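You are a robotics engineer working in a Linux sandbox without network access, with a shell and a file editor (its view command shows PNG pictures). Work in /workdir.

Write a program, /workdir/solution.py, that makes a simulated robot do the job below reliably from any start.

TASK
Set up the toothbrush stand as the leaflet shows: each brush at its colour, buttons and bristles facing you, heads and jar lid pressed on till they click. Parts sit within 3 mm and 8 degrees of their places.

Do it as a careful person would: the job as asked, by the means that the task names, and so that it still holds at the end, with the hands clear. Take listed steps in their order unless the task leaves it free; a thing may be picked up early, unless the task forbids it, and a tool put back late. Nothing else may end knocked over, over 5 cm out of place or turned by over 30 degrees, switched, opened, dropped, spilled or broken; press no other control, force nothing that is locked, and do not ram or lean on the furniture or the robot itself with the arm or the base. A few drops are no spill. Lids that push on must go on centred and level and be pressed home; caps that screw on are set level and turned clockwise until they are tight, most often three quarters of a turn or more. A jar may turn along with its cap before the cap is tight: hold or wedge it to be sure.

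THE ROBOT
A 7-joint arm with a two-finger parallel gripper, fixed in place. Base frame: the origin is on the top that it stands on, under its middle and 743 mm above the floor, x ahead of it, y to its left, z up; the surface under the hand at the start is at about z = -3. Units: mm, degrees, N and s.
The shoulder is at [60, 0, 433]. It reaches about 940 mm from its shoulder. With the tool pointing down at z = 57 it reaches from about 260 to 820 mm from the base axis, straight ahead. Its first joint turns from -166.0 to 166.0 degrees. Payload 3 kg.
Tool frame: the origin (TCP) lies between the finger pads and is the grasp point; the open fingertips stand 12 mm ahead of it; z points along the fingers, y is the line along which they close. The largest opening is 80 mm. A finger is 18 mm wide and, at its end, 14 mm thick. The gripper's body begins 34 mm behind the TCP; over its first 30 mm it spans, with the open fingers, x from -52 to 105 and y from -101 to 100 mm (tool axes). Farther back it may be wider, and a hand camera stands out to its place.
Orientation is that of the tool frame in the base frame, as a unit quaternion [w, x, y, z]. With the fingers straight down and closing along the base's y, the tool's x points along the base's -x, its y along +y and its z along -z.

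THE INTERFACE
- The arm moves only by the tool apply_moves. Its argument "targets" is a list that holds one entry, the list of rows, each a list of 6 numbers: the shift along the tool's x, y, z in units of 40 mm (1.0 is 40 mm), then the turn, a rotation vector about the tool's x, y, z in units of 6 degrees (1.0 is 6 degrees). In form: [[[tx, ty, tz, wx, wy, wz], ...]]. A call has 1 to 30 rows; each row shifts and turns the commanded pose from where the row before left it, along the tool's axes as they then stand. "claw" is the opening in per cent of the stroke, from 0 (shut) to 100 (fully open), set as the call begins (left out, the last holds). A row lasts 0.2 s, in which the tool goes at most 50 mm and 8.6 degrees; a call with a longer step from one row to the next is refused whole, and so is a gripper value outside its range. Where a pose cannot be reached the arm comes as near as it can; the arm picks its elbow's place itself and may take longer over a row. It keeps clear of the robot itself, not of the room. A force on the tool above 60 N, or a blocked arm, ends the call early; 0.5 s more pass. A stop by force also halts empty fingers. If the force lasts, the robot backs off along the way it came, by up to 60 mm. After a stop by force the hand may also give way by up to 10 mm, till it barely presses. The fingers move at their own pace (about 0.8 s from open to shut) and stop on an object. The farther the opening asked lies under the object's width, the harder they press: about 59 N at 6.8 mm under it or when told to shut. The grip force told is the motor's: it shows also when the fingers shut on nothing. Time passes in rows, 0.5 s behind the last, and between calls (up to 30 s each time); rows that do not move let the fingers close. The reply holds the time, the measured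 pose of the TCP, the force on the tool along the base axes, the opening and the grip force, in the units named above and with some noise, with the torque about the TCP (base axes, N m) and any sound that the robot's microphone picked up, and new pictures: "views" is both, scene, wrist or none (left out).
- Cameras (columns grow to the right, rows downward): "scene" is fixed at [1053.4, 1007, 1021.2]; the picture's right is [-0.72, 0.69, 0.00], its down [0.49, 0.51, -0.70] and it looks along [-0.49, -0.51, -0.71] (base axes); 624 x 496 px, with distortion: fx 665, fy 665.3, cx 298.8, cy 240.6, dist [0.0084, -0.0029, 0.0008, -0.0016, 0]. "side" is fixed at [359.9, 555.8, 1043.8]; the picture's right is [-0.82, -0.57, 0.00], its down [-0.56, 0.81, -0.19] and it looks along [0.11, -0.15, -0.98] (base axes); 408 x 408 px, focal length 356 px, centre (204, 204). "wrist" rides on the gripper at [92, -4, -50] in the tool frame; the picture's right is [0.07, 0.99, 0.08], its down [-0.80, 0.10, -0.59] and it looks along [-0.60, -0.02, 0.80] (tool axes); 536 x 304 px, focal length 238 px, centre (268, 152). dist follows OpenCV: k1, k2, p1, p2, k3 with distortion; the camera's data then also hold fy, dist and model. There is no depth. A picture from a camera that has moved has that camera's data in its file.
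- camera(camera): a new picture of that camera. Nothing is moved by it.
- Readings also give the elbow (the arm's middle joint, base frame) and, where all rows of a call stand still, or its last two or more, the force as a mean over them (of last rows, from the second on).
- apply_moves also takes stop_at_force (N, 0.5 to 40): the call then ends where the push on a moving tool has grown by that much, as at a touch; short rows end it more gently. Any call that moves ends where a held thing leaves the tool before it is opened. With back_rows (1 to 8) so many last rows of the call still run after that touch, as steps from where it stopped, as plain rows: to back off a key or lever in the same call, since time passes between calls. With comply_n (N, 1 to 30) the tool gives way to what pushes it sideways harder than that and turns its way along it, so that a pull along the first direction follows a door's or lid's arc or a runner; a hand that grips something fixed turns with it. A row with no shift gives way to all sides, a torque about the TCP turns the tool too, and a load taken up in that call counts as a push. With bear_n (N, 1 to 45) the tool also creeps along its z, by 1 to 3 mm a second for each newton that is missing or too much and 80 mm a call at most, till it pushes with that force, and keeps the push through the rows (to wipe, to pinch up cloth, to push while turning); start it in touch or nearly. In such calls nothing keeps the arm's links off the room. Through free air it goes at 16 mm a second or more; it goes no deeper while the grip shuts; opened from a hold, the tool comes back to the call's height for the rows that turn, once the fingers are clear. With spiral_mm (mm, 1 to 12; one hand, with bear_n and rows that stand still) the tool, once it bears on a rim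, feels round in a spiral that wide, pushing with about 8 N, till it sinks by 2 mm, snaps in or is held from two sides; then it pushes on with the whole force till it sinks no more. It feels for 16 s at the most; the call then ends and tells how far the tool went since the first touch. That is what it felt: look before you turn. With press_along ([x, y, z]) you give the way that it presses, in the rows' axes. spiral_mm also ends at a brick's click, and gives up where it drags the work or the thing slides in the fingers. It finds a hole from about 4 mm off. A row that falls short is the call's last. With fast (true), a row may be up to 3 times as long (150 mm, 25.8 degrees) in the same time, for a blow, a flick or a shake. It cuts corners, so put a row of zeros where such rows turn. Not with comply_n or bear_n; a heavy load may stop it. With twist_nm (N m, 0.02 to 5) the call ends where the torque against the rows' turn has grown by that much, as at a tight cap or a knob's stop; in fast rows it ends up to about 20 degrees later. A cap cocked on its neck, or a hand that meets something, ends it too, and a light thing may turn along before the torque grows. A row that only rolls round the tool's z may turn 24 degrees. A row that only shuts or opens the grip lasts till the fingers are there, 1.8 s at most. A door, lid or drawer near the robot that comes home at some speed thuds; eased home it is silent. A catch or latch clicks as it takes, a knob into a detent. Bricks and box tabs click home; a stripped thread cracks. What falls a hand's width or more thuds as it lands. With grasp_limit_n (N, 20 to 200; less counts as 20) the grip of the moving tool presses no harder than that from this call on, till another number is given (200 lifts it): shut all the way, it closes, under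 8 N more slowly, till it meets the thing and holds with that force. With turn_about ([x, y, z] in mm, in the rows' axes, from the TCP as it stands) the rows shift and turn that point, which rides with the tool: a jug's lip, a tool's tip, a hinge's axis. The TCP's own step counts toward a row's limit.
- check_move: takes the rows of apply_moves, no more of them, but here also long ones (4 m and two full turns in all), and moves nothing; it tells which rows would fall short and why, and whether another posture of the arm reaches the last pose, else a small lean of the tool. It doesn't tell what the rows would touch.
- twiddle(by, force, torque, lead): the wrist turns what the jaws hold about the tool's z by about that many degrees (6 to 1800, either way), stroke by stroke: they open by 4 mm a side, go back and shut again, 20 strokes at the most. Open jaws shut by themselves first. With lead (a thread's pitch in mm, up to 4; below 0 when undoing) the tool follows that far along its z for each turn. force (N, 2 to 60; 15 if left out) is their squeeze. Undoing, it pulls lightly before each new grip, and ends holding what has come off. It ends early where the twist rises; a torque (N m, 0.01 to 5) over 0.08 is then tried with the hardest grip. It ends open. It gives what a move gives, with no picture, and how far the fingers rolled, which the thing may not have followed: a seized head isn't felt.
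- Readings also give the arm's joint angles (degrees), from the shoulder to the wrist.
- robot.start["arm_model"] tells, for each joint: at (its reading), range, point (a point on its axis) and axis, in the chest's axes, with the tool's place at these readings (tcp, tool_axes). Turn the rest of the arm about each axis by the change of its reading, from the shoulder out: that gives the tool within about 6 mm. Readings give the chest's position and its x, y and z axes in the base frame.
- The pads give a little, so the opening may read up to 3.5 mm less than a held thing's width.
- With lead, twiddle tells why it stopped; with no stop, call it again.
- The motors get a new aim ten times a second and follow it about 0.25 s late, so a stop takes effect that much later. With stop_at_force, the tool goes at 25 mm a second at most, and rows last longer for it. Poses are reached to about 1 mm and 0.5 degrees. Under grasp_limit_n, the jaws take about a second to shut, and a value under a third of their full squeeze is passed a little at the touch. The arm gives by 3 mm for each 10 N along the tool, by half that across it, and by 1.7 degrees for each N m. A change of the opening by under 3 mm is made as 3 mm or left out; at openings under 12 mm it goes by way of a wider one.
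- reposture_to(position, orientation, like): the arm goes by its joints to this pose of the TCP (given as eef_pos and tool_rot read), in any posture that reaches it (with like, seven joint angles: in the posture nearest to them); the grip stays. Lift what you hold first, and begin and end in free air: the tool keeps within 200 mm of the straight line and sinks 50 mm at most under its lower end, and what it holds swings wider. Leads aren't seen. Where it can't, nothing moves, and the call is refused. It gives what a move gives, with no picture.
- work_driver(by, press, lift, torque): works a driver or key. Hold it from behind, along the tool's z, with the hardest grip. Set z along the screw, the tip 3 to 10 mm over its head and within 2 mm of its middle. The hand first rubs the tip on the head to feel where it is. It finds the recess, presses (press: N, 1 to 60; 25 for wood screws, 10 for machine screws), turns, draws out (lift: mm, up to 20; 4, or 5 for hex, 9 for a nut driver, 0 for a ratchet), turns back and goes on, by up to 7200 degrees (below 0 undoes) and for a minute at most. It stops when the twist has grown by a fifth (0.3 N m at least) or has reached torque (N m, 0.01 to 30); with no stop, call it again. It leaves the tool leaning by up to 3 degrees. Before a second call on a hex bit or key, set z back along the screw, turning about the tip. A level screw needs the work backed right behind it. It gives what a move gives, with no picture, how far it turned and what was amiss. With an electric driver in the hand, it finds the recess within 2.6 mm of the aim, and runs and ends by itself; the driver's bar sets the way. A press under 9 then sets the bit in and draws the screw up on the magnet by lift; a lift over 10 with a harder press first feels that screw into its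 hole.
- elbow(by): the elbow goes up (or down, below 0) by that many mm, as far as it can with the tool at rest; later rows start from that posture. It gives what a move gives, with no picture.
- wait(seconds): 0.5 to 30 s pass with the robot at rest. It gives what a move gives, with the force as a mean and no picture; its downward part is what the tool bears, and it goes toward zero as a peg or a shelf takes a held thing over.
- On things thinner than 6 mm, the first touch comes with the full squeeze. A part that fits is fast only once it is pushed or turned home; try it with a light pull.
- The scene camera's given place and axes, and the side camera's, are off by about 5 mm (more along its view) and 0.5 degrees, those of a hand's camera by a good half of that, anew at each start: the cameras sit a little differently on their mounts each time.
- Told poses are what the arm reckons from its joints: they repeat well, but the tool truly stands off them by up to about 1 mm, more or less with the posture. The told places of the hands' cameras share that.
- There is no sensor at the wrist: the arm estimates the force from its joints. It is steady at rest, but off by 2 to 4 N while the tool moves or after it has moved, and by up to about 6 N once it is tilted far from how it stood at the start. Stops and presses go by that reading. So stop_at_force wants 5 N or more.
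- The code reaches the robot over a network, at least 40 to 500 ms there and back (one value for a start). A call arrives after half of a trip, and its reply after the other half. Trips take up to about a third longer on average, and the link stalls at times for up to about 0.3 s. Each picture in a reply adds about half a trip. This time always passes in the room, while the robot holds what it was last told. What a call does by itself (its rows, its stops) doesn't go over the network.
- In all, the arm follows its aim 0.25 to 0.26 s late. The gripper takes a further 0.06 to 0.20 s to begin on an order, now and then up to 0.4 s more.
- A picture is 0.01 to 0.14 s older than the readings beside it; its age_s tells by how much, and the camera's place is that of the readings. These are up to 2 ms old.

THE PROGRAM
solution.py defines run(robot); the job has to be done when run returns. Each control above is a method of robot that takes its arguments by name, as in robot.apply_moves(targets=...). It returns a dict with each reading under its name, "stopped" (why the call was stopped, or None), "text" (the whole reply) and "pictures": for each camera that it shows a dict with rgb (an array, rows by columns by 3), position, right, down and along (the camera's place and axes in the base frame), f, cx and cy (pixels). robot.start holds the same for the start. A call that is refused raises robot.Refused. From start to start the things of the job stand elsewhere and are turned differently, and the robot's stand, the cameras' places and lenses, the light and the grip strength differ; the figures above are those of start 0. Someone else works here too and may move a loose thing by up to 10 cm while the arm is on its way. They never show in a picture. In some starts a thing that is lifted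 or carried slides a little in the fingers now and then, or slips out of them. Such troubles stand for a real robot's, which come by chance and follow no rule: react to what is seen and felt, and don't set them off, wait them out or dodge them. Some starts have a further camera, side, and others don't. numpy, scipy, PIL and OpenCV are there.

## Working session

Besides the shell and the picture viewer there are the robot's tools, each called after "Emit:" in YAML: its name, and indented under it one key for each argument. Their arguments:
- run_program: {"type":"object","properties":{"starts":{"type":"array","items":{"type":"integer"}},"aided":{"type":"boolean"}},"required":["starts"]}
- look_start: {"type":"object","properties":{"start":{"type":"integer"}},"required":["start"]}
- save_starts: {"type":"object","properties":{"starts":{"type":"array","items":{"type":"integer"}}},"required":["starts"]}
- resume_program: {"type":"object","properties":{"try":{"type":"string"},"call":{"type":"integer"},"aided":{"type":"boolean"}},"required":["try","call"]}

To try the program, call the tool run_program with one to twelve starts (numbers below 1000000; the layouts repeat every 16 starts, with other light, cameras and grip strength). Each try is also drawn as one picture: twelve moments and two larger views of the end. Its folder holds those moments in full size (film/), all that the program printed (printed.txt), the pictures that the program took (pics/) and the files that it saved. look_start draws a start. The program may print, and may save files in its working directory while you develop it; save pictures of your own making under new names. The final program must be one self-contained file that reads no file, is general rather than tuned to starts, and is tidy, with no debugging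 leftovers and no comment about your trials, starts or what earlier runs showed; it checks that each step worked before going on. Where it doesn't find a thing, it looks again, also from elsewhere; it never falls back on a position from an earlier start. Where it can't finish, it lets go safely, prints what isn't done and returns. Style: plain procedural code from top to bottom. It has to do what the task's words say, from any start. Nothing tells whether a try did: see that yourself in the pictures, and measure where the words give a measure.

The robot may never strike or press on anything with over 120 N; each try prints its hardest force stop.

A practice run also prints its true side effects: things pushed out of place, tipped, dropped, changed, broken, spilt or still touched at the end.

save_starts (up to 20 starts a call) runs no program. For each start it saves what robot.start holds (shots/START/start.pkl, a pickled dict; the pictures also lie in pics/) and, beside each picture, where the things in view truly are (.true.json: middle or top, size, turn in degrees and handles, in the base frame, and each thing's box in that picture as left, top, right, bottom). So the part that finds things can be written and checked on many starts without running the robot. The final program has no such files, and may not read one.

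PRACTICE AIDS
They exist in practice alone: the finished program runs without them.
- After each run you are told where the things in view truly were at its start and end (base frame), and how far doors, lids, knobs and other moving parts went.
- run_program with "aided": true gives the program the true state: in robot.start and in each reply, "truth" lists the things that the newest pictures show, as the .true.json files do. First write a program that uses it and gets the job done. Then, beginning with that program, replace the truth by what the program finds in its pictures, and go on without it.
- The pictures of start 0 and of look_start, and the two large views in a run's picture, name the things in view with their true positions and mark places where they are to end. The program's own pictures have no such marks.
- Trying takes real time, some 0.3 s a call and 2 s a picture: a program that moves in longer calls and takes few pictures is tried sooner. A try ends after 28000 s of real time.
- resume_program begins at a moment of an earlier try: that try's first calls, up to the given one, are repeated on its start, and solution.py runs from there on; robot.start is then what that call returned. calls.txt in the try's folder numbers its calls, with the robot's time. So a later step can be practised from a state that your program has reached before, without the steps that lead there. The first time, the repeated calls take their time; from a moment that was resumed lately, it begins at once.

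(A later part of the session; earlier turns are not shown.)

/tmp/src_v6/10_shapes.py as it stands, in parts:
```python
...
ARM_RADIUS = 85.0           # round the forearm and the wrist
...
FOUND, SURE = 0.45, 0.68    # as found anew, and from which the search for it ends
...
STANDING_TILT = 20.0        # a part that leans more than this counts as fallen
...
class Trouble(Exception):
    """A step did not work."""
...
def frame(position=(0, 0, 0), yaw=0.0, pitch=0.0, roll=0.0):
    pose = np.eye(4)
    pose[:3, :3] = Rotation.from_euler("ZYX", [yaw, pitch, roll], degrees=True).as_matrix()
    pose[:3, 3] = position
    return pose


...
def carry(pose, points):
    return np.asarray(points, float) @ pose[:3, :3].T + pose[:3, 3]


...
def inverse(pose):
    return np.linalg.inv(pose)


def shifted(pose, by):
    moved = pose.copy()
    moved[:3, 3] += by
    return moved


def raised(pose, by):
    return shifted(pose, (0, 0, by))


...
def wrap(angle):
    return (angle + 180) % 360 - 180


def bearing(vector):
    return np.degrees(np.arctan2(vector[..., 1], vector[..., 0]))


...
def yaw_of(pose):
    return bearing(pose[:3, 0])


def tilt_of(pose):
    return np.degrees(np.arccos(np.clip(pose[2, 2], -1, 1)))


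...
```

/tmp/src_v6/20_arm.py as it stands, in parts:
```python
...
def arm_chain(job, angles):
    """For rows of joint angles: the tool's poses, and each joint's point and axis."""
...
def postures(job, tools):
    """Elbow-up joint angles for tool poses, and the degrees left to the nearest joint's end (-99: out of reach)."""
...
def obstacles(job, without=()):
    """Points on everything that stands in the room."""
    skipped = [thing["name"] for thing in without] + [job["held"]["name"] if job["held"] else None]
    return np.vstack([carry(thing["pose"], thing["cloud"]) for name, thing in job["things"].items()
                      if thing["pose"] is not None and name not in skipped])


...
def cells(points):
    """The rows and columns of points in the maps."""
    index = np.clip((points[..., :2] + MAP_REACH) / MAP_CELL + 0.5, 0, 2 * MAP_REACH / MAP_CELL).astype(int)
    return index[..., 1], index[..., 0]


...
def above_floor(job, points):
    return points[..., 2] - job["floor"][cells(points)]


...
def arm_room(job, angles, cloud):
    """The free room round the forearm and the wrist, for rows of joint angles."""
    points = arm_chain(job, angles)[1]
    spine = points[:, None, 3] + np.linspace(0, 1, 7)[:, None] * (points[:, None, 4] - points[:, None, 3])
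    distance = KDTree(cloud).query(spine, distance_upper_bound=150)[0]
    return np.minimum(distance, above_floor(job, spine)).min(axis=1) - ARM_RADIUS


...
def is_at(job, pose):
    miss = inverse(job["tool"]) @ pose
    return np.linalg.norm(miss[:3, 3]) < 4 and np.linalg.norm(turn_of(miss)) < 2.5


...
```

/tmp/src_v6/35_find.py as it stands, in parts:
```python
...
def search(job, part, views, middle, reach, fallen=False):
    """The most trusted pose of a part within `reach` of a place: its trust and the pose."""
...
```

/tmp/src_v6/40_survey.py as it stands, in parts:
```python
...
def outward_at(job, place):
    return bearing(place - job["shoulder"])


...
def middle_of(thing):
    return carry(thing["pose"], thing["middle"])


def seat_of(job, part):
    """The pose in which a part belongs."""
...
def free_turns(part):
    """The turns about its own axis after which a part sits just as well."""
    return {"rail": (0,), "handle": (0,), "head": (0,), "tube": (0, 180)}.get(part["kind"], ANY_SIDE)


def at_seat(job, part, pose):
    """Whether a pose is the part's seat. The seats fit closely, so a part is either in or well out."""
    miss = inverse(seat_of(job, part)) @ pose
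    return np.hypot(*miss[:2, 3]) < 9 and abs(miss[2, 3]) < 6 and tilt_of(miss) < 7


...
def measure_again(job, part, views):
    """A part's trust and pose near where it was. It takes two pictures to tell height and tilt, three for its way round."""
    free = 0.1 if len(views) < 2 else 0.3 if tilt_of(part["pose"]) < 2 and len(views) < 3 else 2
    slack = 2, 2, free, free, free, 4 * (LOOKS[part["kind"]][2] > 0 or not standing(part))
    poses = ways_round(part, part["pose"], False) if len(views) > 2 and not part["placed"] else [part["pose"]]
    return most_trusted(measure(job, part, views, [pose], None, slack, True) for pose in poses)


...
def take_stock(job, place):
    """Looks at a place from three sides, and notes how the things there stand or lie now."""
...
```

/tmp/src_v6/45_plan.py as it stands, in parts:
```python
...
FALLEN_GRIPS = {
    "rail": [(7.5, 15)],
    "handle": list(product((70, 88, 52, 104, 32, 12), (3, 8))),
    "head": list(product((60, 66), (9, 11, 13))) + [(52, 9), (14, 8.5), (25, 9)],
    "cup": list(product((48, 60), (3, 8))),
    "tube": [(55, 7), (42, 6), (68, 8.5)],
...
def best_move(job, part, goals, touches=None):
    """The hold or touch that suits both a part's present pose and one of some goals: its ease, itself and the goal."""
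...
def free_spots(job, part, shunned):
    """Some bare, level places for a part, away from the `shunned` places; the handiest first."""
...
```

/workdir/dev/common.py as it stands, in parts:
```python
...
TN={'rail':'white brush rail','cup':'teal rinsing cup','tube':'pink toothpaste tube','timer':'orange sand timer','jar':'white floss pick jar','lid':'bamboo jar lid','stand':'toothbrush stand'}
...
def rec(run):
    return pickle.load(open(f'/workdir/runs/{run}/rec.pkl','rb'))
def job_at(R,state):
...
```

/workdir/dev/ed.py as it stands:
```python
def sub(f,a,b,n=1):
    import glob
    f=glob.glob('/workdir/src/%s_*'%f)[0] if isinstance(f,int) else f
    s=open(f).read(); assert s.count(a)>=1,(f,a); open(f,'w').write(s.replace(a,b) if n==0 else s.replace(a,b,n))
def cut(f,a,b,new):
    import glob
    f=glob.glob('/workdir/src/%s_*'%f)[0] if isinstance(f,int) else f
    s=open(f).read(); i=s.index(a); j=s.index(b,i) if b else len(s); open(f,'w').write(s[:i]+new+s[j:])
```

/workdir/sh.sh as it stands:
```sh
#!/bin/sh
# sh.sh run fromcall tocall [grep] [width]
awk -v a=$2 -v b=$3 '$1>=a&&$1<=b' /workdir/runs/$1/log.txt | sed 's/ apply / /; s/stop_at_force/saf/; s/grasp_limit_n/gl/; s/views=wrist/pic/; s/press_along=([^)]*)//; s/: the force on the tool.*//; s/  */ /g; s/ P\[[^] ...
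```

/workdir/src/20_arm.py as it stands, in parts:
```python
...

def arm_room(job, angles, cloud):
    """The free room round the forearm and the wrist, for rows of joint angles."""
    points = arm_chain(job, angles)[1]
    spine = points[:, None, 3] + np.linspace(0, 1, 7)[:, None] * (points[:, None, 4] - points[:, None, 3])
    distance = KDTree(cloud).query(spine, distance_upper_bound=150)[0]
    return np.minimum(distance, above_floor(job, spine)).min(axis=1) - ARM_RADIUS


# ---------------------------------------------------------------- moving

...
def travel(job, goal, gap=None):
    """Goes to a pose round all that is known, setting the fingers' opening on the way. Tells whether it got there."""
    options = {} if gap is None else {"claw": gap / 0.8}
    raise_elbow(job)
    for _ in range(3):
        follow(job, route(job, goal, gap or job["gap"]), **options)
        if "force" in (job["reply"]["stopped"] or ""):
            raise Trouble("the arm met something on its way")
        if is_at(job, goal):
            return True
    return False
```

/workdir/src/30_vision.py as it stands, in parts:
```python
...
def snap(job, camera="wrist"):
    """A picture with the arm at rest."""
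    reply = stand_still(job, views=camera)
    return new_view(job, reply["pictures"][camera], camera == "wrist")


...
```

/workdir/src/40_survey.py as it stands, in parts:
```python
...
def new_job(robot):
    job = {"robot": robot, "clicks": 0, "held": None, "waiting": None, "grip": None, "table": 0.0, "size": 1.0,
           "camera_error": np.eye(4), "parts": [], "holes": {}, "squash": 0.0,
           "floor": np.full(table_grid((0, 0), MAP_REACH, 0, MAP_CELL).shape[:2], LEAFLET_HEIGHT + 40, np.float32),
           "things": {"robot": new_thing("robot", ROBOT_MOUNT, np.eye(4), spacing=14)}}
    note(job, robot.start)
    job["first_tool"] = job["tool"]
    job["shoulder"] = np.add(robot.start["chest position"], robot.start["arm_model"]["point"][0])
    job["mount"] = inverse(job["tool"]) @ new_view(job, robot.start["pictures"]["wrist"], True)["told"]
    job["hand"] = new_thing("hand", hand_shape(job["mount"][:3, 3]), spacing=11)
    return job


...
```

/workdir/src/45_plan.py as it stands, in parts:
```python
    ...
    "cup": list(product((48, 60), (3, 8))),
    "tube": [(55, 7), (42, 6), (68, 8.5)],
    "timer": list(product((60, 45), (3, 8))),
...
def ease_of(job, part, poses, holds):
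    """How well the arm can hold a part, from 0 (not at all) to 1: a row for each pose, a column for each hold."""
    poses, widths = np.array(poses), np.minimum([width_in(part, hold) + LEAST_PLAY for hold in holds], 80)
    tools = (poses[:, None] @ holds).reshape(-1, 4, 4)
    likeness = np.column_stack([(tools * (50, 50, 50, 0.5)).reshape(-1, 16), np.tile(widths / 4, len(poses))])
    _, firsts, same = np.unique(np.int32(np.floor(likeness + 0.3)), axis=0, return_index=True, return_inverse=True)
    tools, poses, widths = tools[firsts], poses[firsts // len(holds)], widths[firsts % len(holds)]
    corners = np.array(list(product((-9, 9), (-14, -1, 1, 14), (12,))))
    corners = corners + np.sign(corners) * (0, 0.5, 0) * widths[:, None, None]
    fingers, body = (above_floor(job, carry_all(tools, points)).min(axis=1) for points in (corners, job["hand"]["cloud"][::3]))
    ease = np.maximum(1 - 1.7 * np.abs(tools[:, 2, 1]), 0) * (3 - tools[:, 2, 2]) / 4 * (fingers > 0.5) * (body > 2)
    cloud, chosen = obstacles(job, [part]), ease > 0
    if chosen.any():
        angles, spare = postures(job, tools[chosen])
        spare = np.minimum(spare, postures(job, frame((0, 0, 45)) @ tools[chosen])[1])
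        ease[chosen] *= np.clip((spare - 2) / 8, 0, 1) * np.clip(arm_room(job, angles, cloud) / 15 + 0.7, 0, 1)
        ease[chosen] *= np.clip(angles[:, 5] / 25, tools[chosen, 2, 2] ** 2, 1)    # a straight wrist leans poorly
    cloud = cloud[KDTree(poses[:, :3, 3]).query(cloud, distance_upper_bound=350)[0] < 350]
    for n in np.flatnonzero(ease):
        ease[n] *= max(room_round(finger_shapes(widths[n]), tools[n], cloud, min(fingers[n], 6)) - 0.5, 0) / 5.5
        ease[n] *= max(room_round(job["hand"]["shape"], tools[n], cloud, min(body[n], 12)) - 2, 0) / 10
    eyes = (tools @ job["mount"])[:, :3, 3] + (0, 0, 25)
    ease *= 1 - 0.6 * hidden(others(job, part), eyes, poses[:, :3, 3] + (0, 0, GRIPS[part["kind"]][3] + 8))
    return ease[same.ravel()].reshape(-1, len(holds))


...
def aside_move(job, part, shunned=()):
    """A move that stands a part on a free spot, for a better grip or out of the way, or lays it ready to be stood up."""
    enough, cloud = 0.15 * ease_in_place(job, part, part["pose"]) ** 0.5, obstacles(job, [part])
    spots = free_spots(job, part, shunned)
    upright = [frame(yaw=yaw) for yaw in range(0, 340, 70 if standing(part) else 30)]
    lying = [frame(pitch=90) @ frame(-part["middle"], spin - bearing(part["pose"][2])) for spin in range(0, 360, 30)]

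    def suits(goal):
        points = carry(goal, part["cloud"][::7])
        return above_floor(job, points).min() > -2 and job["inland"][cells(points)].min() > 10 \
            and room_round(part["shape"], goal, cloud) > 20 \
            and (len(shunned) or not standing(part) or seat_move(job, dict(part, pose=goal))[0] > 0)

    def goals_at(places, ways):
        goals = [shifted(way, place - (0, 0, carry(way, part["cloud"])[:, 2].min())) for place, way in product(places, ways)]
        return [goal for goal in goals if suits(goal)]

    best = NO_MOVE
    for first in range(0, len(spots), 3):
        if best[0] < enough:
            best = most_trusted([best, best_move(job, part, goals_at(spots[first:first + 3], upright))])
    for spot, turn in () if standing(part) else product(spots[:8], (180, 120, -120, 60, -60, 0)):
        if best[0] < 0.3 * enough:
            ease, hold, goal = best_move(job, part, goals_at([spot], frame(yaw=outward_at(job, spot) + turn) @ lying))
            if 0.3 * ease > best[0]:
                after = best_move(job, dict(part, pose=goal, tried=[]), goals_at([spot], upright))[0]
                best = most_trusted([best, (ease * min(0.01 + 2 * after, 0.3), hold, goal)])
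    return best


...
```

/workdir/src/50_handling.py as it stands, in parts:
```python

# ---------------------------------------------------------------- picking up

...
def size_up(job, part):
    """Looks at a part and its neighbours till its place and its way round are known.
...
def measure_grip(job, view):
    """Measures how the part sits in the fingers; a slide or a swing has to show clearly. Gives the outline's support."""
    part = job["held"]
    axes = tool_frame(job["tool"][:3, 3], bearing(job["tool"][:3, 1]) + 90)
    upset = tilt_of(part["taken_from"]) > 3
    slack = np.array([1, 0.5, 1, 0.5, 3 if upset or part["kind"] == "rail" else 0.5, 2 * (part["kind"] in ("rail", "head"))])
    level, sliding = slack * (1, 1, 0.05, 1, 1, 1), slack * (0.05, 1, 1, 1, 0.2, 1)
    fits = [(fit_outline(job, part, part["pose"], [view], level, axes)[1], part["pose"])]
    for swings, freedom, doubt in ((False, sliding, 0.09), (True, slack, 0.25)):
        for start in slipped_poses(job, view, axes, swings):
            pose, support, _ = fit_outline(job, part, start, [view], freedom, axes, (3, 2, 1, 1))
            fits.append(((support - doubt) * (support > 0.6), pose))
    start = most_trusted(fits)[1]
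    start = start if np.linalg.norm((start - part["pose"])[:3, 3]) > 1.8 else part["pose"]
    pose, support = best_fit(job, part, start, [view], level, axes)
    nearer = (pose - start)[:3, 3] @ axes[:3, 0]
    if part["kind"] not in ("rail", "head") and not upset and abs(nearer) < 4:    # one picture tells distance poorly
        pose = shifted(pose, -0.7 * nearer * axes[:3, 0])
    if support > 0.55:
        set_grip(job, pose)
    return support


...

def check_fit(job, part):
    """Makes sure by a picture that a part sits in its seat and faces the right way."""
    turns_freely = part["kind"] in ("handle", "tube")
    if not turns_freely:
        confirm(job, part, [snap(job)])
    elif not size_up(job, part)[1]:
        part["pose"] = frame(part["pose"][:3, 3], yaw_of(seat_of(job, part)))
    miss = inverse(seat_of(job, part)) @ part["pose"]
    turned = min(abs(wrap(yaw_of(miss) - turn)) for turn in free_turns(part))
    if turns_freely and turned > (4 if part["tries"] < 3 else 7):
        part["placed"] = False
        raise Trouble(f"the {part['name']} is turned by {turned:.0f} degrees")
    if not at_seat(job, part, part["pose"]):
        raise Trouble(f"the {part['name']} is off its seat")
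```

View /workdir/v/a.png

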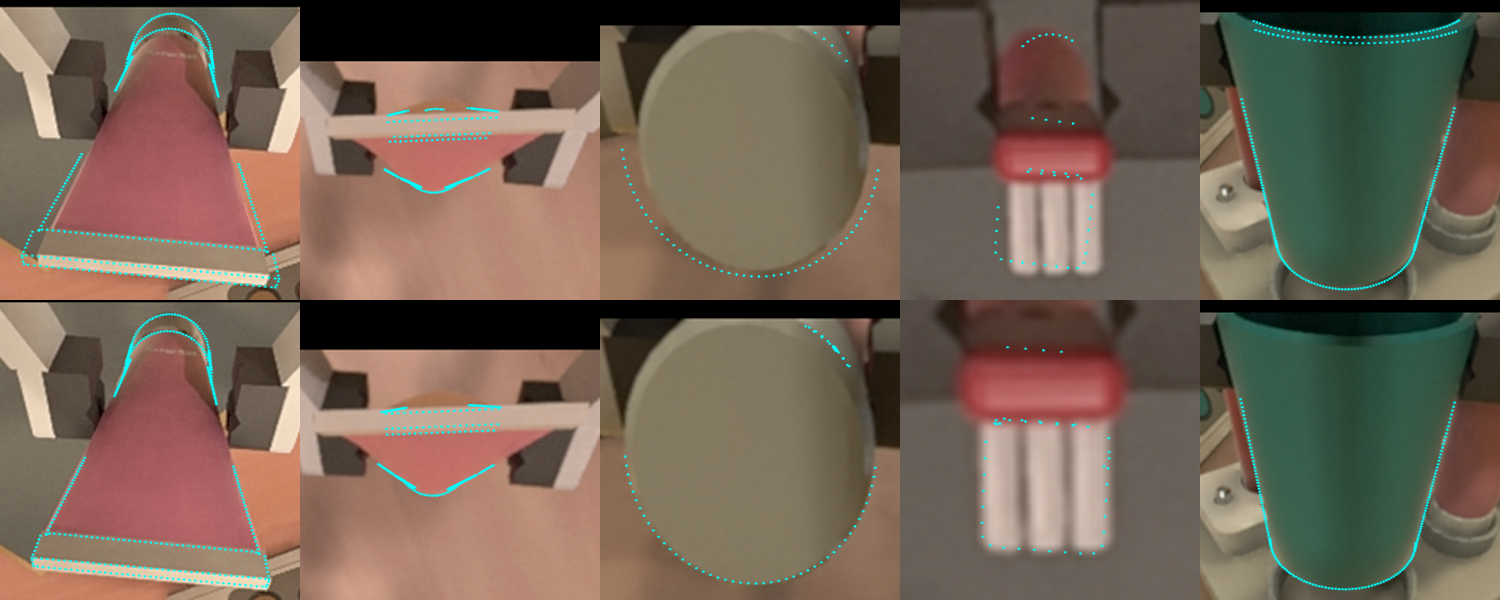

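```bash
cd /workdir && cat > /tmp/e5.py <<'EOF'
exec(open('dev/ed.py').read())
sub(50,'fits.append(((support - doubt) * (support > 0.6), pose))','fits.append(((support - doubt - 0.2 * fallen) * (support > 0.6), pose))')
sub(50,'''    upset = tilt_of(part["taken_from"]) > 3
''','''    upset, fallen = tilt_of(part["taken_from"]) > (3, STANDING_TILT)
''')
EOF
python /tmp/e5.py; ./sh.sh 021_start61 100 2000 'plan |!!|size_up blue handle|fit_button blue|/put_in|check_fit blue handle' 150 | sed 's/T\[[^]]*\]//' | head -90
```

```text
 102 !! Trouble('the rail slipped out of the fingers')
 113 plan rail P[377.4 249.0 -6.3 y129.6 t0.0]
 113 /plan -> (sweep rail  P[399.6 239.9 -6.3 y129.6 t0.0]) TRUE[377 249 -7 y130 t0] 10s
 127 plan rail P[398.9 239.5 -6.3 y129.7 t0.0] -> (fit rail  P[477.8 286.6 9.3 y115.1 t0.0]) TRUE[398 240 -7 y130 t0] 2s
 141 /put_in -> None TRUE[478 287 11 y115 t0]
 144 plan yellow handle P[743.5 192.9 3.0 y36.9 t0.1] -> (fit yellow handle  P[486.8 259.3 9.4 y115.0 t0.0]) TRUE[744 193 
 159 /put_in -> None TRUE[488 260 11 y113 t0]
 166 plan green handle P[790.0 163.2 2.0 y-16.2 t0.0] -> (fit green handle  P[462.7 312.3 9.8 y115.0 t0.0]) TRUE[790 163 3
 180 /put_in -> None TRUE[464 313 11 y111 t0]
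 182 size_up blue handle P[700.5 221.9 2.2 y123.7 t1.9]
 185 fit_button blue handle v51 P[700.4 221.9 2.2 y123.7 t1.8] -> False TRUE[697 224 3 y-22 t0]
 185 fit_button blue handle v51 P[700.4 221.9 2.2 y61.7 t1.8] -> False TRUE[697 224 3 y-22 t0]
 187 fit_button blue handle v52 P[700.4 221.7 2.2 y61.7 t1.8] -> False TRUE[697 224 3 y-22 t0]
 187 fit_button blue handle v52 P[700.4 221.7 2.2 y24.7 t1.8] -> False TRUE[697 224 3 y-22 t0]
 189 fit_button blue handle v53 P[699.5 222.3 2.2 y24.7 t1.8] -> False TRUE[697 224 3 y-22 t0]
 189 fit_button blue handle v53 P[699.5 222.3 2.2 y-26.3 t1.8] -> True TRUE[697 224 3 y-22 t0]
 189 plan blue handle P[699.5 222.3 2.2 y-24.3 t1.8] -> (fit blue handle  P[439.0 364.9 10.1 y115.0 t0.0]) TRUE[697 224 3 
 205 /put_in -> None TRUE[439 363 11 y116 t0]
 205 check_fit blue handle P[438.8 364.6 10.2 y115.0 t0.0]
 205 size_up blue handle P[438.8 364.6 10.2 y115.0 t0.0]
 207 fit_button blue handle v56 P[439.4 362.7 10.2 y115.0 t0.0] -> True TRUE[439 363 11 y116 t0]
 210 plan red handle P[837.3 133.0 2.2 y-98.2 t0.0] -> (fit red handle  P[511.7 207.0 9.5 y115.0 t0.0]) TRUE[837 132 3 y
 224 /put_in -> None TRUE[513 208 11 y113 t0]
 229 plan yellow head P[764.6 233.8 2.3 y142.4 t0.0] -> (fit yellow head  P[487.6 259.6 129.9 y115.0 t0.0]) TRUE[766 235 3 y
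 238 !! Trouble('the yellow head slipped out of the fingers')
 250 plan yellow head P[587.2 321.6 1.1 y92.2 t91.8]
 250 /plan -> (aside yellow head P[11.3 -3.0 61.3 y-174.2 t97.5] P[648.0 432.0 -7.0 y150.0 t0.0]) TRUE[622 336 -9 y103 t91]
 261 !! Trouble('the arm fell short of its goal')
 284 plan yellow head P[588.2 323.6 -0.1 y100.4 t91.0]
 284 /plan -> (aside yellow head P[11.3 -2.9 61.3 y-173.8 t97.5] P[648.0 432.0 -7.0 y150.0 t0.0]) TRUE[622 337 -9 y103 t91] 2s
 294 !! Trouble('the arm fell short of its goal')
 316 plan yellow head P[588.1 324.4 -0.1 y102.5 t90.7]
 316 /plan -> (aside yellow head P[11.3 -2.9 61.3 y-173.4 t97.5] P[648.0 432.0 -7.0 y150.0 t0.0]) TRUE[622 338 -9 y102 t91] 2s
 326 !! Trouble('the arm fell short of its goal')
 348 plan red head P[723.9 272.1 1.6 y172.7 t0.4] -> (fit red head  P[512.9 207.5 129.9 y114.9 t0.0]) TRUE[724 274 3 y174 t0
 363 /put_in -> None TRUE[515 208 131 y113 t1]
 367 plan green head P[809.5 220.7 2.4 y162.1 t0.0] -> (fit green head  P[464.5 312.8 130.2 y114.9 t0.0]) TRUE[810 222 3
 386 /put_in -> None TRUE[466 313 131 y116 t1]
 389 plan blue head P[880.6 202.0 2.4 y165.6 t0.0] -> (fit blue head  P[439.9 363.0 130.5 y114.9 t0.0]) TRUE[882 204 3 y
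 405 /put_in -> None TRUE[442 364 131 y117 t1]
 409 plan yellow head P[588.5 325.5 -0.2 y98.1 t91.1]
 409 /plan -> (aside yellow head P[12.9 -3.1 63.2 y-174.2 t105.0] P[672.0 360.0 -7.0 y-90.0 t0.0]) TRUE[623 339 -9 y102 t91] 3s
 435 plan yellow head P[671.6 358.2 -7.2 y-86.4 t0.3] -> (fit yellow head  P[488.0 259.9 129.9 y114.9 t0.0]) TRUE[669 358 -7
 452 /put_in -> None TRUE[490 260 131 y114 t1]
 455 plan tube P[249.7 458.2 2.9 y167.7 t0.1] -> (fit tube  P[548.9 293.5 9.3 y114.9 t0.0]) TRUE[250 457 3 y-12 t0]
 477 /put_in -> None TRUE[522 259 7 y-51 t81]
 479 !! Trouble('the tube is not where it was')
 479 !! Trouble('the tube is not where it was')
 490 plan tube P[555.5 300.1 30.6 y129.9 t80.1]
 490 /plan -> (sweep tube P[36.5 8.3 29.8 y178.5 t75.7] P[624.8 242.7 30.6 y129.9 t80.1]) TRUE[522 259 7 y-51 t81] 46s
 505 plan tube P[600.6 231.0 24.2 y76.9 t77.1]
 505 /plan -> (aside tube P[4.4 -3.3 50.6 y-37.1 t52.5] P[717.9 308.2 13.0 y58.8 t90.0]) TRUE[548 233 1 y-102 t77] 6s
 533 plan tube P[720.9 316.2 11.0 y-118.0 t99.1]
 533 /plan -> (aside tube P[-0.1 6.8 53.1 y90.5 t75.0] P[689.9 92.4 7.4 y34.2 t90.0]) TRUE[674 341 -21 y-118 t100] 20s
 543 !! Trouble('the tube slipped out of the fingers')
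 554 plan cup P[182.7 446.2 2.2 y-0.3 t0.0] -> (fit cup  P[577.4 232.2 9.3 y-85.1 t0.0]) TRUE[182 446 3 y-125 t0]
 569 /put_in -> None TRUE[578 232 11 y150 t0]
 572 plan tube P[710.7 299.7 10.9 y-56.1 t99.0]
 572 /plan -> (sweep tube P[31.3 23.7 72.8 y151.1 t75.5] P[727.6 388.1 10.9 y-56.1 t99.0]) TRUE[667 270 -21 y-56 t100] 16s
 587 plan tube P[710.8 381.3 10.9 y-43.2 t99.2]
 587 /plan -> (aside tube P[0.1 5.8 40.4 y-90.8 t75.0] P[697.1 410.4 7.4 y-113.7 t90.0]) TRUE[674 342 -21 y-43 t100] 10s
 617 plan tube P[697.0 420.3 10.0 y-109.1 t98.6]
 617 /plan -> (aside tube P[0.0 5.9 41.1 y-90.1 t82.5] P[697.1 410.4 7.4 y-113.7 t90.0]) TRUE[647 437 -21 y-109 t100] 8s
 647 plan tube P[693.3 407.7 10.3 y-115.2 t98.7]
 647 /plan -> (aside tube P[-0.0 5.9 41.1 y-89.6 t82.5] P[697.1 410.4 7.4 y-113.7 t90.0]) TRUE[645 430 -21 y-115 t100] 8s
 677 plan tube P[692.8 410.0 10.2 y-114.7 t98.7]
 677 /plan -> (aside tube P[-0.1 5.9 41.1 y-89.4 t82.5] P[697.1 410.4 7.4 y-113.7 t90.0]) TRUE[644 432 -21 y-115 t100] 8s
 707 plan tube P[696.2 413.6 10.6 y-112.3 t98.7]
 707 /plan -> (aside tube P[-0.1 5.9 41.1 y-89.1 t82.5] P[697.1 410.4 7.4 y-113.7 t90.0]) TRUE[647 433 -21 y-112 t100] 8s
 734 plan tube P[695.6 412.2 10.3 y-112.8 t98.6]
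 734 /plan -> (aside tube P[-0.1 5.9 41.1 y-88.7 t82.5] P[697.1 410.4 7.4 y-113.7 t90.0]) TRUE[647 432 -21 y-113 t100] 8s
 764 plan tube P[696.4 411.6 10.2 y-112.8 t98.6]
 764 /plan -> (aside tube P[-0.2 5.9 41.1 y-88.5 t82.5] P[697.1 410.4 7.4 y-113.7 t90.0]) TRUE[647 432 -21 y-113 t100] 8s
```

```bash
cd /workdir && ./sh.sh 021_start61 256 261 . 220 | sed 's/F\[[^]]*\]//'; grep -o "[^.]*short[^.]*\." runs/021_start61/texts.txt | sort | uniq -c | head -5; cat > /tmp/a.py <<'EOF'
exec(open('/workdir/dev/common.py').read())
R=rec('021_start61'); s=[x for x in R['states'] if x[0]=='plan' and x[2]==617][0][3]
job=job_at(R,s); job['squash']=0; p=job['things']['tube']
sp=free_spots(job,p,()); print(np.array(sp).round().tolist())
img=np.uint8(np.clip(job['inland'],0,100)+(job['floor']>job['table']+1)*60); img=cv2.cvtColor(img,cv2.COLOR_GRAY2BGR)
img[cells(obstacles(job))]=(255,255,255); img[cells(job['spots'])]=(0,255,0)
upright = [frame(yaw=yaw) for yaw in range(0, 340, 30)]
for q in sp: cv2.circle(img,tuple(int(x) for x in cells(q)[::-1]),3,(0,0,255),-1)
cv2.imwrite('v/a.png',cv2.resize(img[250:520,280:560][::-1],None,fx=2.5,fy=2.5,interpolation=cv2.INTER_NEAREST))
for q in sp:
  for pitch in (90,99):
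    row=[]
    for turn in (180, 120, -120, 60, -60, 0):
        way=frame(yaw=outward_at(job,q)+turn)@frame(pitch=pitch)@frame(-p['middle'],90); g=shifted(way,q-(0,0,carry(way,p['cloud'])[:,2].min()))
        row.append(best_move(job,dict(p,pose=g,tried=[]),[shifted(u,q) for u in upright])[0])
    print(q.round(),pitch,np.round(row,2),end=' | ' if pitch==90 else '\n')
EOF
python /tmp/a.py
```

```text
 256 . n9 saf=7 p[645. 346.3 8.2]  gap25.2 g0 
 257 . n4 claw=0 gl=200 p[644.9 346.4 8.1]  gap12.2 g63 
 258 . n5 p[645.1 346.1 37.6]  gap12.2 g63 
 258 /pick_up -> None TRUE[622 336 22 y95 t91]
 258 put_down P[648.0 432.0 -7.0 y150.0 t0.0]
 259 . n17 p[648.4 421.3 93.8]  gap12.2 g63 stopped in row 15: the arm was blocked (forear 
 260 . n4 p[653.1 434.9 109. ]  gap12.2 g63 stopped in row 3: the arm was blocked (forearm 
 261 . n3 p[654.5 444.1 118.7]  gap12.2 g63 stopped in row 3: the arm was blocked (forearm 
 261 !! Trouble('the arm fell short of its goal')
 261 back_off 
[[672.0, 360.0, -7.0], [648.0, 432.0, -7.0], [792.0, 312.0, 3.0], [384.0, 504.0, -7.0], [288.0, 408.0, 3.0], [864.0, 264.0, 3.0], [672.0, 288.0, -7.0], [720.0, 48.0, -7.0], [960.0, 168.0, -7.0], [456.0, 528.0, -7.0], [576.0, 456.0, -7.0], [648.0, 96.0, -7.0]]
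[672. 360.  -7.] 90 [0. 0. 0. 0. 0. 0.] | [672. 360.  -7.] 99 [0. 0. 0. 0. 0. 0.]
[648. 432.  -7.] 90 [0.27 0.32 0.4  0.19 0.63 0.6 ] | [648. 432.  -7.] 99 [0.   0.   0.04 0.02 0.18 0.  ]
[792. 312.   3.] 90 [0.01 0.52 0.64 0.   0.   0.  ] | [792. 312.   3.] 99 [0. 0. 0. 0. 0. 0.]
[384. 504.  -7.] 90 [0.61 0.5  0.   0.64 0.65 0.65] | [384. 504.  -7.] 99 [0.01 0.   0.   0.   0.02 0.02]
[288. 408.   3.] 90 [0.75 0.75 0.75 0.27 0.53 0.81] | [288. 408.   3.] 99 [0.   0.1  0.1  0.   0.   0.11]
[864. 264.   3.] 90 [0. 0. 0. 0. 0. 0.] | [864. 264.   3.] 99 [0. 0. 0. 0. 0. 0.]
[672. 288.  -7.] 90 [0.   0.   0.   0.   0.43 0.  ] | [672. 288.  -7.] 99 [0. 0. 0. 0. 0. 0.]
[720.  48.  -7.] 90 [0.   0.   0.05 0.   0.29 0.  ] | [720.  48.  -7.] 99 [0. 0. 0. 0. 0. 0.]
[960. 168.  -7.] 90 [0. 0. 0. 0. 0. 0.] | [960. 168.  -7.] 99 [0. 0. 0. 0. 0. 0.]
[456. 528.  -7.] 90 [0.44 0.75 0.32 0.19 0.81 0.81] | [456. 528.  -7.] 99 [0.08 0.15 0.   0.   0.18 0.18]
[576. 456.  -7.] 90 [0.   0.01 0.01 0.02 0.81 0.81] | [576. 456.  -7.] 99 [0.   0.   0.   0.   0.18 0.18]
[648.  96.  -7.] 90 [0.   0.   0.   0.   0.45 0.  ] | [648.  96.  -7.] 99 [0. 0. 0. 0. 0. 0.]
```

View /workdir/v/a.png

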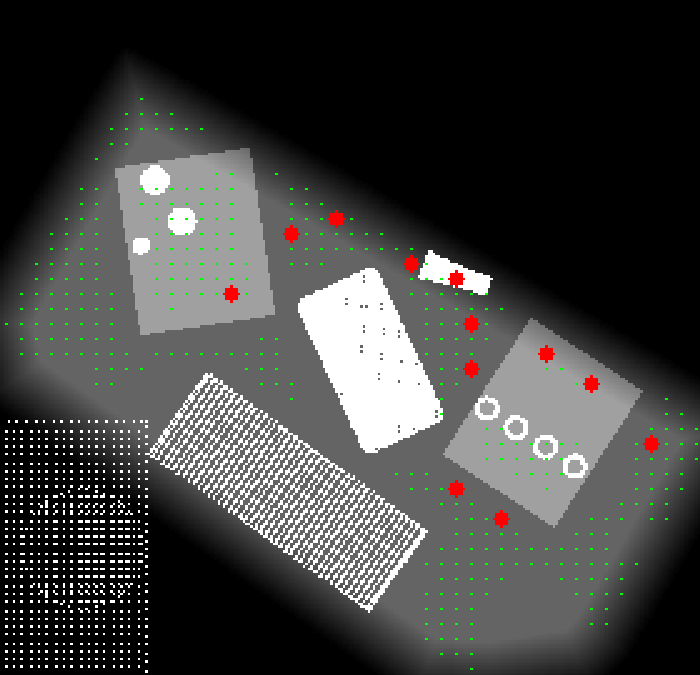

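```bash
cd /workdir && cat runs/0[12]*/texts.txt | grep -o "the arm was blocked.\{0,110\}" | sed 's/[0-9]\+/N/g' | sort | uniq -c | sort -rn | head; grep -B1 -A14 "blocked (forearm" runs/021_start61/texts.txt | grep -E "joint|eef" | head -6; cat > /tmp/a.py <<'EOF'
exec(open('/workdir/dev/common.py').read())
R=rec('021_start61'); s=[x for x in R['states'] if x[0]=='plan' and x[2]==617][0][3]
job=job_at(R,s); job['squash']=0; p=job['things']['tube']; print(job['robot'].start['arm_model']['range'])
upright = [frame(yaw=yaw) for yaw in range(0, 340, 30)]
q=np.array([456,528,job['table']])
for z in (30,36,42,48,55):
    row=[]
    for short in (4,6,8,10,12):
        FALLEN_GRIPS['tube']=[(z,short)]
        way=frame(yaw=outward_at(job,q))@frame(pitch=98.7)@frame(-p['middle'],90); g=shifted(way,q-(0,0,carry(way,p['cloud'])[:,2].min()))
        row.append(best_move(job,dict(p,pose=g,tried=[]),[shifted(u,q) for u in upright])[0])
    print(z,np.round(row,2))
s=[x for x in R['states'] if x[0]=='put_down' and x[2]==258][0][3]; job=job_at(R,s)
g=frame((648,432,-7+36),150)@inverse(job['grip']); print(postures(job,[g,raised(g,-36)]),g)
EOF
python /tmp/a.py
```

```text
     10 the arm was blocked (forearm on something outside); the commanded pose is now the measured one
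      1 the arm was blocked (forearm on something outside); the commanded pose is now the measured oneclock: N.N
eef_pos: [653.1, 434.9, 109.0]
joint angles: [69.5, 67.3, -31.2, 82.5, -64.0, 42.2, -50.9]
joints allow a turn about the tool's z of: [210.0, -160.0]
eef_pos: [654.5, 444.1, 118.7]
joint angles: [71.5, 68.8, -32.9, 81.1, -65.1, 44.7, -46.5]
joints allow a turn about the tool's z of: [200.0, -160.0]
[[-164.0, 164.0], [-99.0, 99.0], [-164.0, 164.0], [6.0, 174.0], [-164.0, 164.0], [-33.0, 179.0], [-209.0, 119.0]]
30 [0. 0. 0. 0. 0.]
36 [0. 0. 0. 0. 0.]
42 [0.   0.   0.02 0.08 0.14]
48 [0.   0.02 0.05 0.13 0.31]
55 [0.   0.08 0.3  0.53 0.65]
(array([[ 77.07,  78.86, -37.56,  76.64, -63.47,  53.02, -36.81],
       [ 76.12,  84.9 , -37.95,  70.9 , -60.34,  53.48, -37.04]]), array([20.14, 14.1 ])) [[  0.12  -0.4    0.91 641.75]
 [ -0.06  -0.92  -0.4  439.15]
 [  0.99  -0.    -0.13  89.85]
 [  0.     0.     0.     1.  ]]
```

```bash
cd /workdir && grep -c "blocked (forearm" runs/0[12]*/texts.txt | grep -v ":0"; cat > /tmp/a.py <<'EOF'
exec(open('/workdir/dev/common.py').read())
R=rec('021_start61')
s=[x for x in R['states'] if x[0]=='put_down' and x[2]==258][0][3]; job=job_at(R,s)
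for q in ([69.5, 67.3, -31.2, 82.5, -64.0, 42.2, -50.9],[71.5, 68.8, -32.9, 81.1, -65.1, 44.7, -46.5],[ 77.07,  78.86, -37.56,  76.64, -63.47,  53.02, -36.81]):
    t,P,A=arm_chain(job,np.array([q])); print(P[0].round().tolist(), arm_room(job,np.array([q]),obstacles(job)))
    sp=np.linspace(P[0,3],P[0,4],7)
    print(sorted((int(KDTree(carry(t['pose'],t['cloud'])).query(sp)[0].min()),n) for n,t in job['things'].items() if t['pose'] is not None)[:3])
print([ (t['name'],t['centre'],t.get('size')) for t in R['start']['truth'] if t['name'] not in TN.values()])
EOF
python /tmp/a.py; ls runs/021_start61/ runs/021_start61/film; grep -n "^259\|^260" runs/021_start61/calls.txt | cut -c1-80
```

```text
runs/021_start61/texts.txt:9
runs/021_start63/texts.txt:2
[[60.0, 0.0, 433.0], [60.0, 0.0, 433.0], [162.0, 273.0, 555.0], [212.0, 284.0, 490.0], [477.0, 445.0, 249.0], [477.0, 445.0, 249.0], [569.0, 473.0, 149.0]] [49.25]
[(134, 'blue handle'), (165, 'green handle'), (210, 'yellow handle')]
[[60.0, 0.0, 433.0], [60.0, 0.0, 433.0], [154.0, 279.0, 547.0], [204.0, 289.0, 483.0], [470.0, 456.0, 247.0], [470.0, 456.0, 247.0], [567.0, 481.0, 151.0]] [52.95]
[(137, 'blue handle'), (173, 'green handle'), (219, 'yellow handle')]
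[[60.0, 0.0, 433.0], [60.0, 0.0, 433.0], [130.0, 302.0, 494.0], [181.0, 303.0, 430.0], [441.0, 469.0, 187.0], [441.0, 469.0, 187.0], [551.0, 479.0, 103.0]] [26.73]
[(111, 'blue handle'), (160, 'green handle'), (173, 'rail')]
[('rinsing things board', [232.0, 491.0, -2.0], [208.0, 271.0, 9.0])]
runs/021_start61/:
calls.txt
film
film.png
log.txt
pics
printed.txt
rec.pkl
solution.py
texts.txt

runs/021_start61/film:
00_0s.png
01_62s.png
02_143s.png
03_214s.png
04_305s.png
05_429s.png
06_666s.png
07_913s.png
08_1130s.png
09_1350s.png
10_1667s.png
11_1940s.png
259:259 679.9 s apply_moves
260:260 681.1 s apply_moves
```

```bash
cd /workdir && grep -n "blocked" runs/021_start6[13]/log.txt | cut -c1-75; cat > /tmp/a.py <<'EOF'
exec(open('/workdir/dev/common.py').read())
import re
for run in ('021_start61','021_start63'):
    R=rec(run); calls=[int(l.split()[0]) for l in open(f'runs/{run}/log.txt') if 'blocked (forearm' in l]
    tx=[t for t in open(f'runs/{run}/texts.txt').read().split('\n\n') if 'blocked (forearm' in t]
    for c,t in zip(calls,tx):
        q=eval(re.search(r'joint angles: (\[.*?\])',t)[1]); job=job_at(R,[x for x in R['states'] if x[2]<=c][-1][3])
        _,P,A=arm_chain(job,np.array([q])); P,A=P[0],A[0]; cl=obstacles(job)
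        L=(cl-P[4])@np.array([A[4],A[5],np.cross(A[4],A[5])]).T; d=np.hypot(np.maximum(L[:,0],0),np.hypot(L[:,1],L[:,2]))
        print(run,c,'along,axis6,third',L[d.argmin()].round(),round(d.min()),'wrist z',P[4,2].round(),A[5].round(2))
EOF
python /tmp/a.py
```

```text
runs/021_start61/log.txt:601: 259   . apply n17  p[648.4 421.3  93.8] F[ 0.
runs/021_start61/log.txt:602: 260   . apply n4  p[653.1 434.9 109. ] F[ 0.6
runs/021_start61/log.txt:603: 261   . apply n3  p[654.5 444.1 118.7] F[ 1.6
runs/021_start61/log.txt:663: 292   . apply n17  p[647.6 425.5  93.9] F[-0.
runs/021_start61/log.txt:664: 293   . apply n4  p[652.5 436.  108.5] F[ 1.1
runs/021_start61/log.txt:665: 294   . apply n3  p[652.8 447.8 121. ] F[ 1.8
runs/021_start61/log.txt:728: 324   . apply n17  p[647.8 420.9  93.5] F[0.2
runs/021_start61/log.txt:729: 325   . apply n4  p[653.1 436.  110.7] F[ 0.1
runs/021_start61/log.txt:730: 326   . apply n3  p[654.3 443.1 119.8] F[-0.3
runs/021_start63/log.txt:718: 341   . apply n11  p[261.3 306.7  89.5] F[ 1.
runs/021_start63/log.txt:719: 342   . apply n2 claw=71.62 p[272.2 300.4 101
021_start61 260 along,axis6,third [-918.   72.   -6.] 72 wrist z 248.0 [-0.61 -0.48 -0.63]
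021_start61 261 along,axis6,third [-925.   42.   -8.] 43 wrist z 249.0 [-0.54 -0.54 -0.65]
021_start61 293 along,axis6,third [-932.   28.  -10.] 30 wrist z 247.0 [-0.49 -0.59 -0.65]
021_start61 294 along,axis6,third [-916.   76.   12.] 77 wrist z 248.0 [-0.61 -0.49 -0.63]
021_start61 325 along,axis6,third [-917.   48.   -3.] 48 wrist z 248.0 [-0.54 -0.55 -0.64]
021_start61 326 along,axis6,third [-921.   26.   -8.] 27 wrist z 244.0 [-0.47 -0.61 -0.64]
021_start63 341 along,axis6,third [-369.   10.  -83.] 83 wrist z 300.0 [-0.91 -0.4  -0.12]
021_start63 342 along,axis6,third [-361.    9.  -78.] 79 wrist z 312.0 [-0.92 -0.36 -0.13]
```

```bash
cd /workdir && sed -i 's/d=np.hypot(np.maximum(L\[:,0\],0),/d=np.hypot(np.maximum(np.maximum(L[:,0],-384-L[:,0]),0),/; s/,A\[5\].round(2))/,cl[d.argmin()].round(),(A[4]@(P[4]-P[3])).round(),arm_room(job,np.array([q]),cl).round())/' /tmp/a.py && python /tmp/a.py | sed -n '1,3p;7,8p'; python - <<'EOF'
import cv2,numpy as np
a=cv2.imread('/workdir/runs/021_start61/film/06_666s.png'); print(a.shape)
EOF
```

```text
021_start61 260 along,axis6,third [ 36. 120. -11.] 126 wrist z 248.0 [441. 365. 147.] 384.0 [41.]
021_start61 261 along,axis6,third [ 32. 128. -23.] 134 wrist z 249.0 [441. 365. 147.] 384.0 [49.]
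021_start61 293 along,axis6,third [ 30. 132. -27.] 138 wrist z 247.0 [441. 365. 147.] 384.0 [53.]
021_start63 341 along,axis6,third [-369.   10.  -83.] 83 wrist z 300.0 [ 417. -120.  267.] 384.0 [27.]
021_start63 342 along,axis6,third [-361.    9.  -78.] 79 wrist z 312.0 [ 407. -122.  267.] 384.0 [21.]
(400, 640, 3)
```

```bash
cd /workdir && cat runs/0[12]*/texts.txt | grep -o "stopped in row.\{0,70\}" | sed 's/[0-9]\+/N/g' | sort | uniq -c | sort -rn | head; cat > /tmp/e6.py <<'EOF'
exec(open('dev/ed.py').read())
cut(20,'def arm_room(','# ------','''def arm_room(job, angles, cloud):
    """The free room round the forearm and the wrist, whose motor bulges to one side, for rows of joint angles."""
    _, points, axes = arm_chain(job, angles)
    spine = np.concatenate([np.linspace(points[:, 3], points[:, 4] + bulge * axes[:, 5], 7, axis=1) for bulge in (0, 72)], 1)
    distance = KDTree(cloud).query(spine, distance_upper_bound=150)[0]
    return np.minimum(distance, above_floor(job, spine)).min(axis=1) - ARM_RADIUS


''')
sub(20,'''        if "force" in (job["reply"]["stopped"] or ""):
            raise Trouble("the arm met something on its way")
        if is_at(job, goal):
            return True
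    return False''','''        if is_at(job, goal):
            return True
        job["missed"].append(goal)
        if any(cause in (job["reply"]["stopped"] or "") for cause in ("force", "outside")):
            raise Trouble("the arm met something on its way")
    return False''')
sub(40,'"squash": 0.0,','"squash": 0.0, "missed": [],')
sub(45,'''    cloud, chosen = obstacles(job, [part]), ease > 0
''','''    for missed in job["missed"]:
        ease *= 1 - 0.7 * np.exp(-(((tools - missed) / (0.6, 0.6, 0.6, 150)) ** 2).sum(axis=(1, 2)))
    cloud, chosen = obstacles(job, [part]), ease > 0
''')
sub(45,'"tube": [(55, 7), (42, 6), (68, 8.5)],','"tube": [(55, 7), (55, 10), (42, 6), (68, 9.5)],')
sub(45,'''    lying = [frame(pitch=90) @ frame(-part["middle"], spin - bearing(part["pose"][2])) for spin in range(0, 360, 30)]
''','''    lying = [max((frame(pitch=pitch) @ frame(-part["middle"], spin - bearing(part["pose"][2])) for pitch in range(80, 101)),
                 key=lambda way: carry(way, part["cloud"])[:, 2].min()) for spin in range(0, 360, 30)]
''')
EOF
python /tmp/e6.py; ./sh.sh 021_start74 0 2000 'check_fit tube' 150 | head -3
```

```text
     37 stopped in row N: the held thing left the tool; the commanded pose is now the measur
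      8 stopped in row N: the arm was blocked (forearm on something outside); the commanded 
      4 stopped in row N: the held thing left the tool; the commanded pose is now the measu
      3 stopped in row N: the arm was blocked (forearm on something outside); the commanded
      2 stopped in row N: the force on the tool passed its limit at N N (the readings are f
      1 stopped in row N: the force on the tool passed its limit at N N (the readings are 
 331 check_fit tube P[656.5 289.6 7.7 y158.1 t0.0]
```

```bash
cd /workdir && cat > /tmp/e7.py <<'EOF'
exec(open('dev/ed.py').read())
cut(20,'''        if is_at(job, goal):
            return True
        job["missed"]''',None,'''        bumped = any(cause in (job["reply"]["stopped"] or "") for cause in ("force", "outside"))
        if bumped:
            break
        if is_at(job, goal):
            return True
    job["missed"].append(goal)
    if bumped:
        raise Trouble("the arm met something on its way")
    return False
''')
sub(45,'ease *= 1 - 0.7 * np.exp(-(((tools - missed)','ease *= 1 - 0.9 * np.exp(-(((tools - missed)')
EOF
python /tmp/e7.py; for f in runs/01[89]_*/log.txt runs/021*/log.txt; do awk -v f=$f '/ check_fit /{c=1} /\/check_fit|!!/{c=0} c&&/ again /{print substr(f,6,11),$0}' $f; done | sed 's/  */ /g; s/P\[[^]]*\]//' | head -40
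```

```text
018_start48 294 again jar (v66) -> (0.46 ) TRUE[332 266 14 y-70 t0]
018_start51 302 again jar (v66) -> (0.46 ) TRUE[515 214 10 y159 t0]
018_start54 254 again tube (v53) -> (0.47 ) TRUE[465 370 12 y-175 t0]
018_start57 275 again jar (v62) -> (0.44 ) TRUE[396 318 9 y-159 t0]
019_start50 69 again green handle (v21) -> (0.57 ) TRUE[541 23 6 y95 t0]
019_start50 279 again timer (v65) -> (0.59 ) TRUE[473 288 14 y-17 t0]
019_start50 297 again jar (v69) -> (0.55 ) TRUE[439 340 14 y142 t0]
019_start50 317 again lid (v73) -> (0.60 ) TRUE[438 340 49 y62 t0]
019_start52 298 again jar (v63) -> (0.43 ) TRUE[288 441 11 y-153 t0]
019_start59 379 again jar (v72) -> (0.53 ) TRUE[427 252 13 y43 t0]
019_start60 68 again blue handle (v21) -> (0.57 ) TRUE[410 218 16 y117 t0]
019_start60 87 again green handle (v25) -> (0.48 ) TRUE[437 168 16 y117 t0]
019_start60 120 again yellow handle (v30) -> (0.47 ) TRUE[463 118 16 y117 t0]
019_start60 143 again red handle (v35) -> (0.60 ) TRUE[490 69 16 y119 t0]
019_start60 247 again cup (v55) -> (0.54 ) TRUE[552 97 16 y73 t0]
019_start60 272 again tube (v59) -> (0.53 ) TRUE[519 155 16 y-62 t0]
019_start60 288 again timer (v63) -> (0.38 ) TRUE[495 201 16 y-122 t0]
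019_start60 304 again jar (v67) -> (0.33 ) TRUE[467 254 16 y95 t0]
019_start60 339 again lid (v71) -> (0.53 ) TRUE[474 259 49 y-168 t0]
019_start61 93 again yellow handle (v27) -> (0.52 ) TRUE[460 253 11 y102 t0]
019_start61 138 again red handle (v37) -> (0.44 ) TRUE[472 197 11 y103 t0]
019_start61 247 again tube (v57) -> (0.53 ) TRUE[527 274 11 y-77 t0]
019_start61 265 again cup (v61) -> (0.53 ) TRUE[542 209 11 y-112 t0]
019_start61 326 again timer (v73) -> (0.48 ) TRUE[516 328 11 y-47 t0]
021_start61 58 again rail (v18) -> (0.31 ) TRUE[457 281 14 y105 t4]
021_start61 161 again yellow handle (v45) -> (0.56 ) TRUE[488 260 11 y113 t0]
021_start61 479 again tube (v109) -> (0.25 ) TRUE[522 259 7 y-51 t81]
021_start65 89 again yellow handle (v26) -> (0.57 ) TRUE[436 428 9 y-165 t0]
021_start66 75 again blue handle (v25) -> (0.53 ) TRUE[382 296 14 y123 t0]
021_start66 80 again blue handle (v27) -> (0.57 ) TRUE[382 296 14 y123 t0]
021_start66 86 again blue handle (v29) -> (0.51 ) TRUE[382 296 14 y123 t0]
021_start66 107 again green handle (v33) -> (0.54 ) TRUE[541 22 6 y95 t0]
021_start66 127 again green handle (v37) -> (0.49 ) TRUE[413 247 14 y122 t0]
021_start66 292 again tube (v67) -> (0.55 ) TRUE[502 240 14 y-57 t0]
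021_start66 332 again jar (v75) -> (0.36 ) TRUE[439 339 14 y112 t0]
021_start66 349 again timer (v79) -> (0.52 ) TRUE[472 288 14 y-77 t0]
021_start66 384 again lid (v88) -> (0.53 ) TRUE[439 339 49 y154 t0]
021_start69 383 again jar (v89) -> (0.48 ) TRUE[297 395 10 y164 t0]
021_start74 333 again tube (v72) -> (0.35 ) TRUE[646 265 5 y169 t37]
```

```bash
cd /workdir && cat > /tmp/e8.py <<'EOF'
exec(open('dev/ed.py').read())
cut(50,'def check_fit(',None,'''def check_fit(job, part):
    """Makes sure that a part sits in its seat and faces the right way, by one picture or, if that is unclear, by more."""
    turns_freely = part["kind"] in ("handle", "tube")
    view, turn_seen = size_up(job, part) if turns_freely else (snap(job), False)
    turned = min(abs(wrap(yaw_of(part["pose"]) - yaw_of(seat_of(job, part)) - turn)) for turn in free_turns(part))
    trust, part["pose"] = measure_again(job, part, [view])
    if trust < FOUND:
        take_stock(job, middle_of(part))
    if not at_seat(job, part, part["pose"]):
        raise Trouble(f"the {part['name']} is off its seat")
    if turn_seen and turned > (4 if part["tries"] < 3 else 7):
        part["placed"] = False
        raise Trouble(f"the {part['name']} is turned by {turned:.0f} degrees")
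''')
EOF
python /tmp/e8.py; for r in 63 64 69; do grep DROP runs/021_start$r/printed.txt; ./sh.sh 021_start$r 0 2000 '!!|claw=0 gl=[23]0 |left the' 130 | sed 's/F\[[^]]*\]//; s/stopped in row//; s/the held thing left the tool//'; done
```

```text
DROP cup [491. 326.  49.]
DROP jar [261. 307.  54.]
 228 . n4 claw=0 gl=20 p[102.6 293.3 64.7]  gap56.0 g19 
 232 !! Trouble('the cup slipped out of the fingers')
 254 . n3 claw=52.00 gl=20 p[171.1 273.8 101. ]  gap41.4 g7  3:  
 274 . n4 claw=0 gl=20 p[503.5 438. 23.8]  gap56.8 g19 
 275 . n5 p[504.2 438.8 56.7]  gap35.9 g16  5:  
 276 . n22 p[504.5 421.9 71.2]  gap19.0 g0  4:  
 276 !! Trouble('the cup slipped out of the fingers')
 294 . n4 claw=0 gl=20 p[511. 427.3 25.8]  gap56.2 g18 
 320 . n4 claw=0 gl=20 p[504.6 407.6 55.2]  gap56.0 g19 
 338 . n4 claw=0 gl=30 p[153.8 354.5 39.6]  gap43.3 g30 
 342 !! Trouble('the jar slipped out of the fingers')
 378 . n4 claw=0 gl=30 p[273.8 304.6 39.6]  gap43.7 g30 
DROP rail [397. 363.  50.]
DROP jar [238. 292.  47.]
 43 !! Trouble('the rail slipped out of the fingers')
 264 . n4 claw=0 gl=20 p[ 62. 277.9 81. ]  gap56.0 g17 
 306 . n4 claw=0 gl=30 p[ 96.7 353.4 41.5]  gap43.2 g27 
 309 !! Trouble('the jar slipped out of the fingers')
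 350 . n4 claw=0 gl=30 p[236. 289.5 41.2]  gap42.9 g27 
 351 . n5 p[236. 290.1 71.8]  gap30.7 g0  5:  
 351 !! Trouble('the jar slipped out of the fingers')
 377 . n4 claw=0 gl=30 p[235.7 289.4 48.7]  gap42.3 g26 
DROP lid [265. 555.  49.]
 109 !! Trouble('the green handle is turned by 6 degrees')
 284 . n4 claw=0 gl=20 p[ 60.1 646.1 69. ]  gap55.6 g19 
 303 . n4 claw=0 gl=30 p[138.7 617.1 37.2]  gap42.4 g31 
 304 . n5 p[139.5 616.6 67.4]  gap29.2 g0  5:  
 304 !! Trouble('the jar slipped out of the fingers')
 323 . n26 p[272.9 569.9 109.5]  gap2.4 g0  13: the held thing left the too 
 323 !! Trouble('the timer slipped out of the fingers')
 355 !! Trouble('the jar is not where it was')
 372 . n4 claw=0 gl=30 p[218.2 611.2 37.7]  gap42.0 g28 
 394 !! Trouble('the lid slipped out of the fingers')
```

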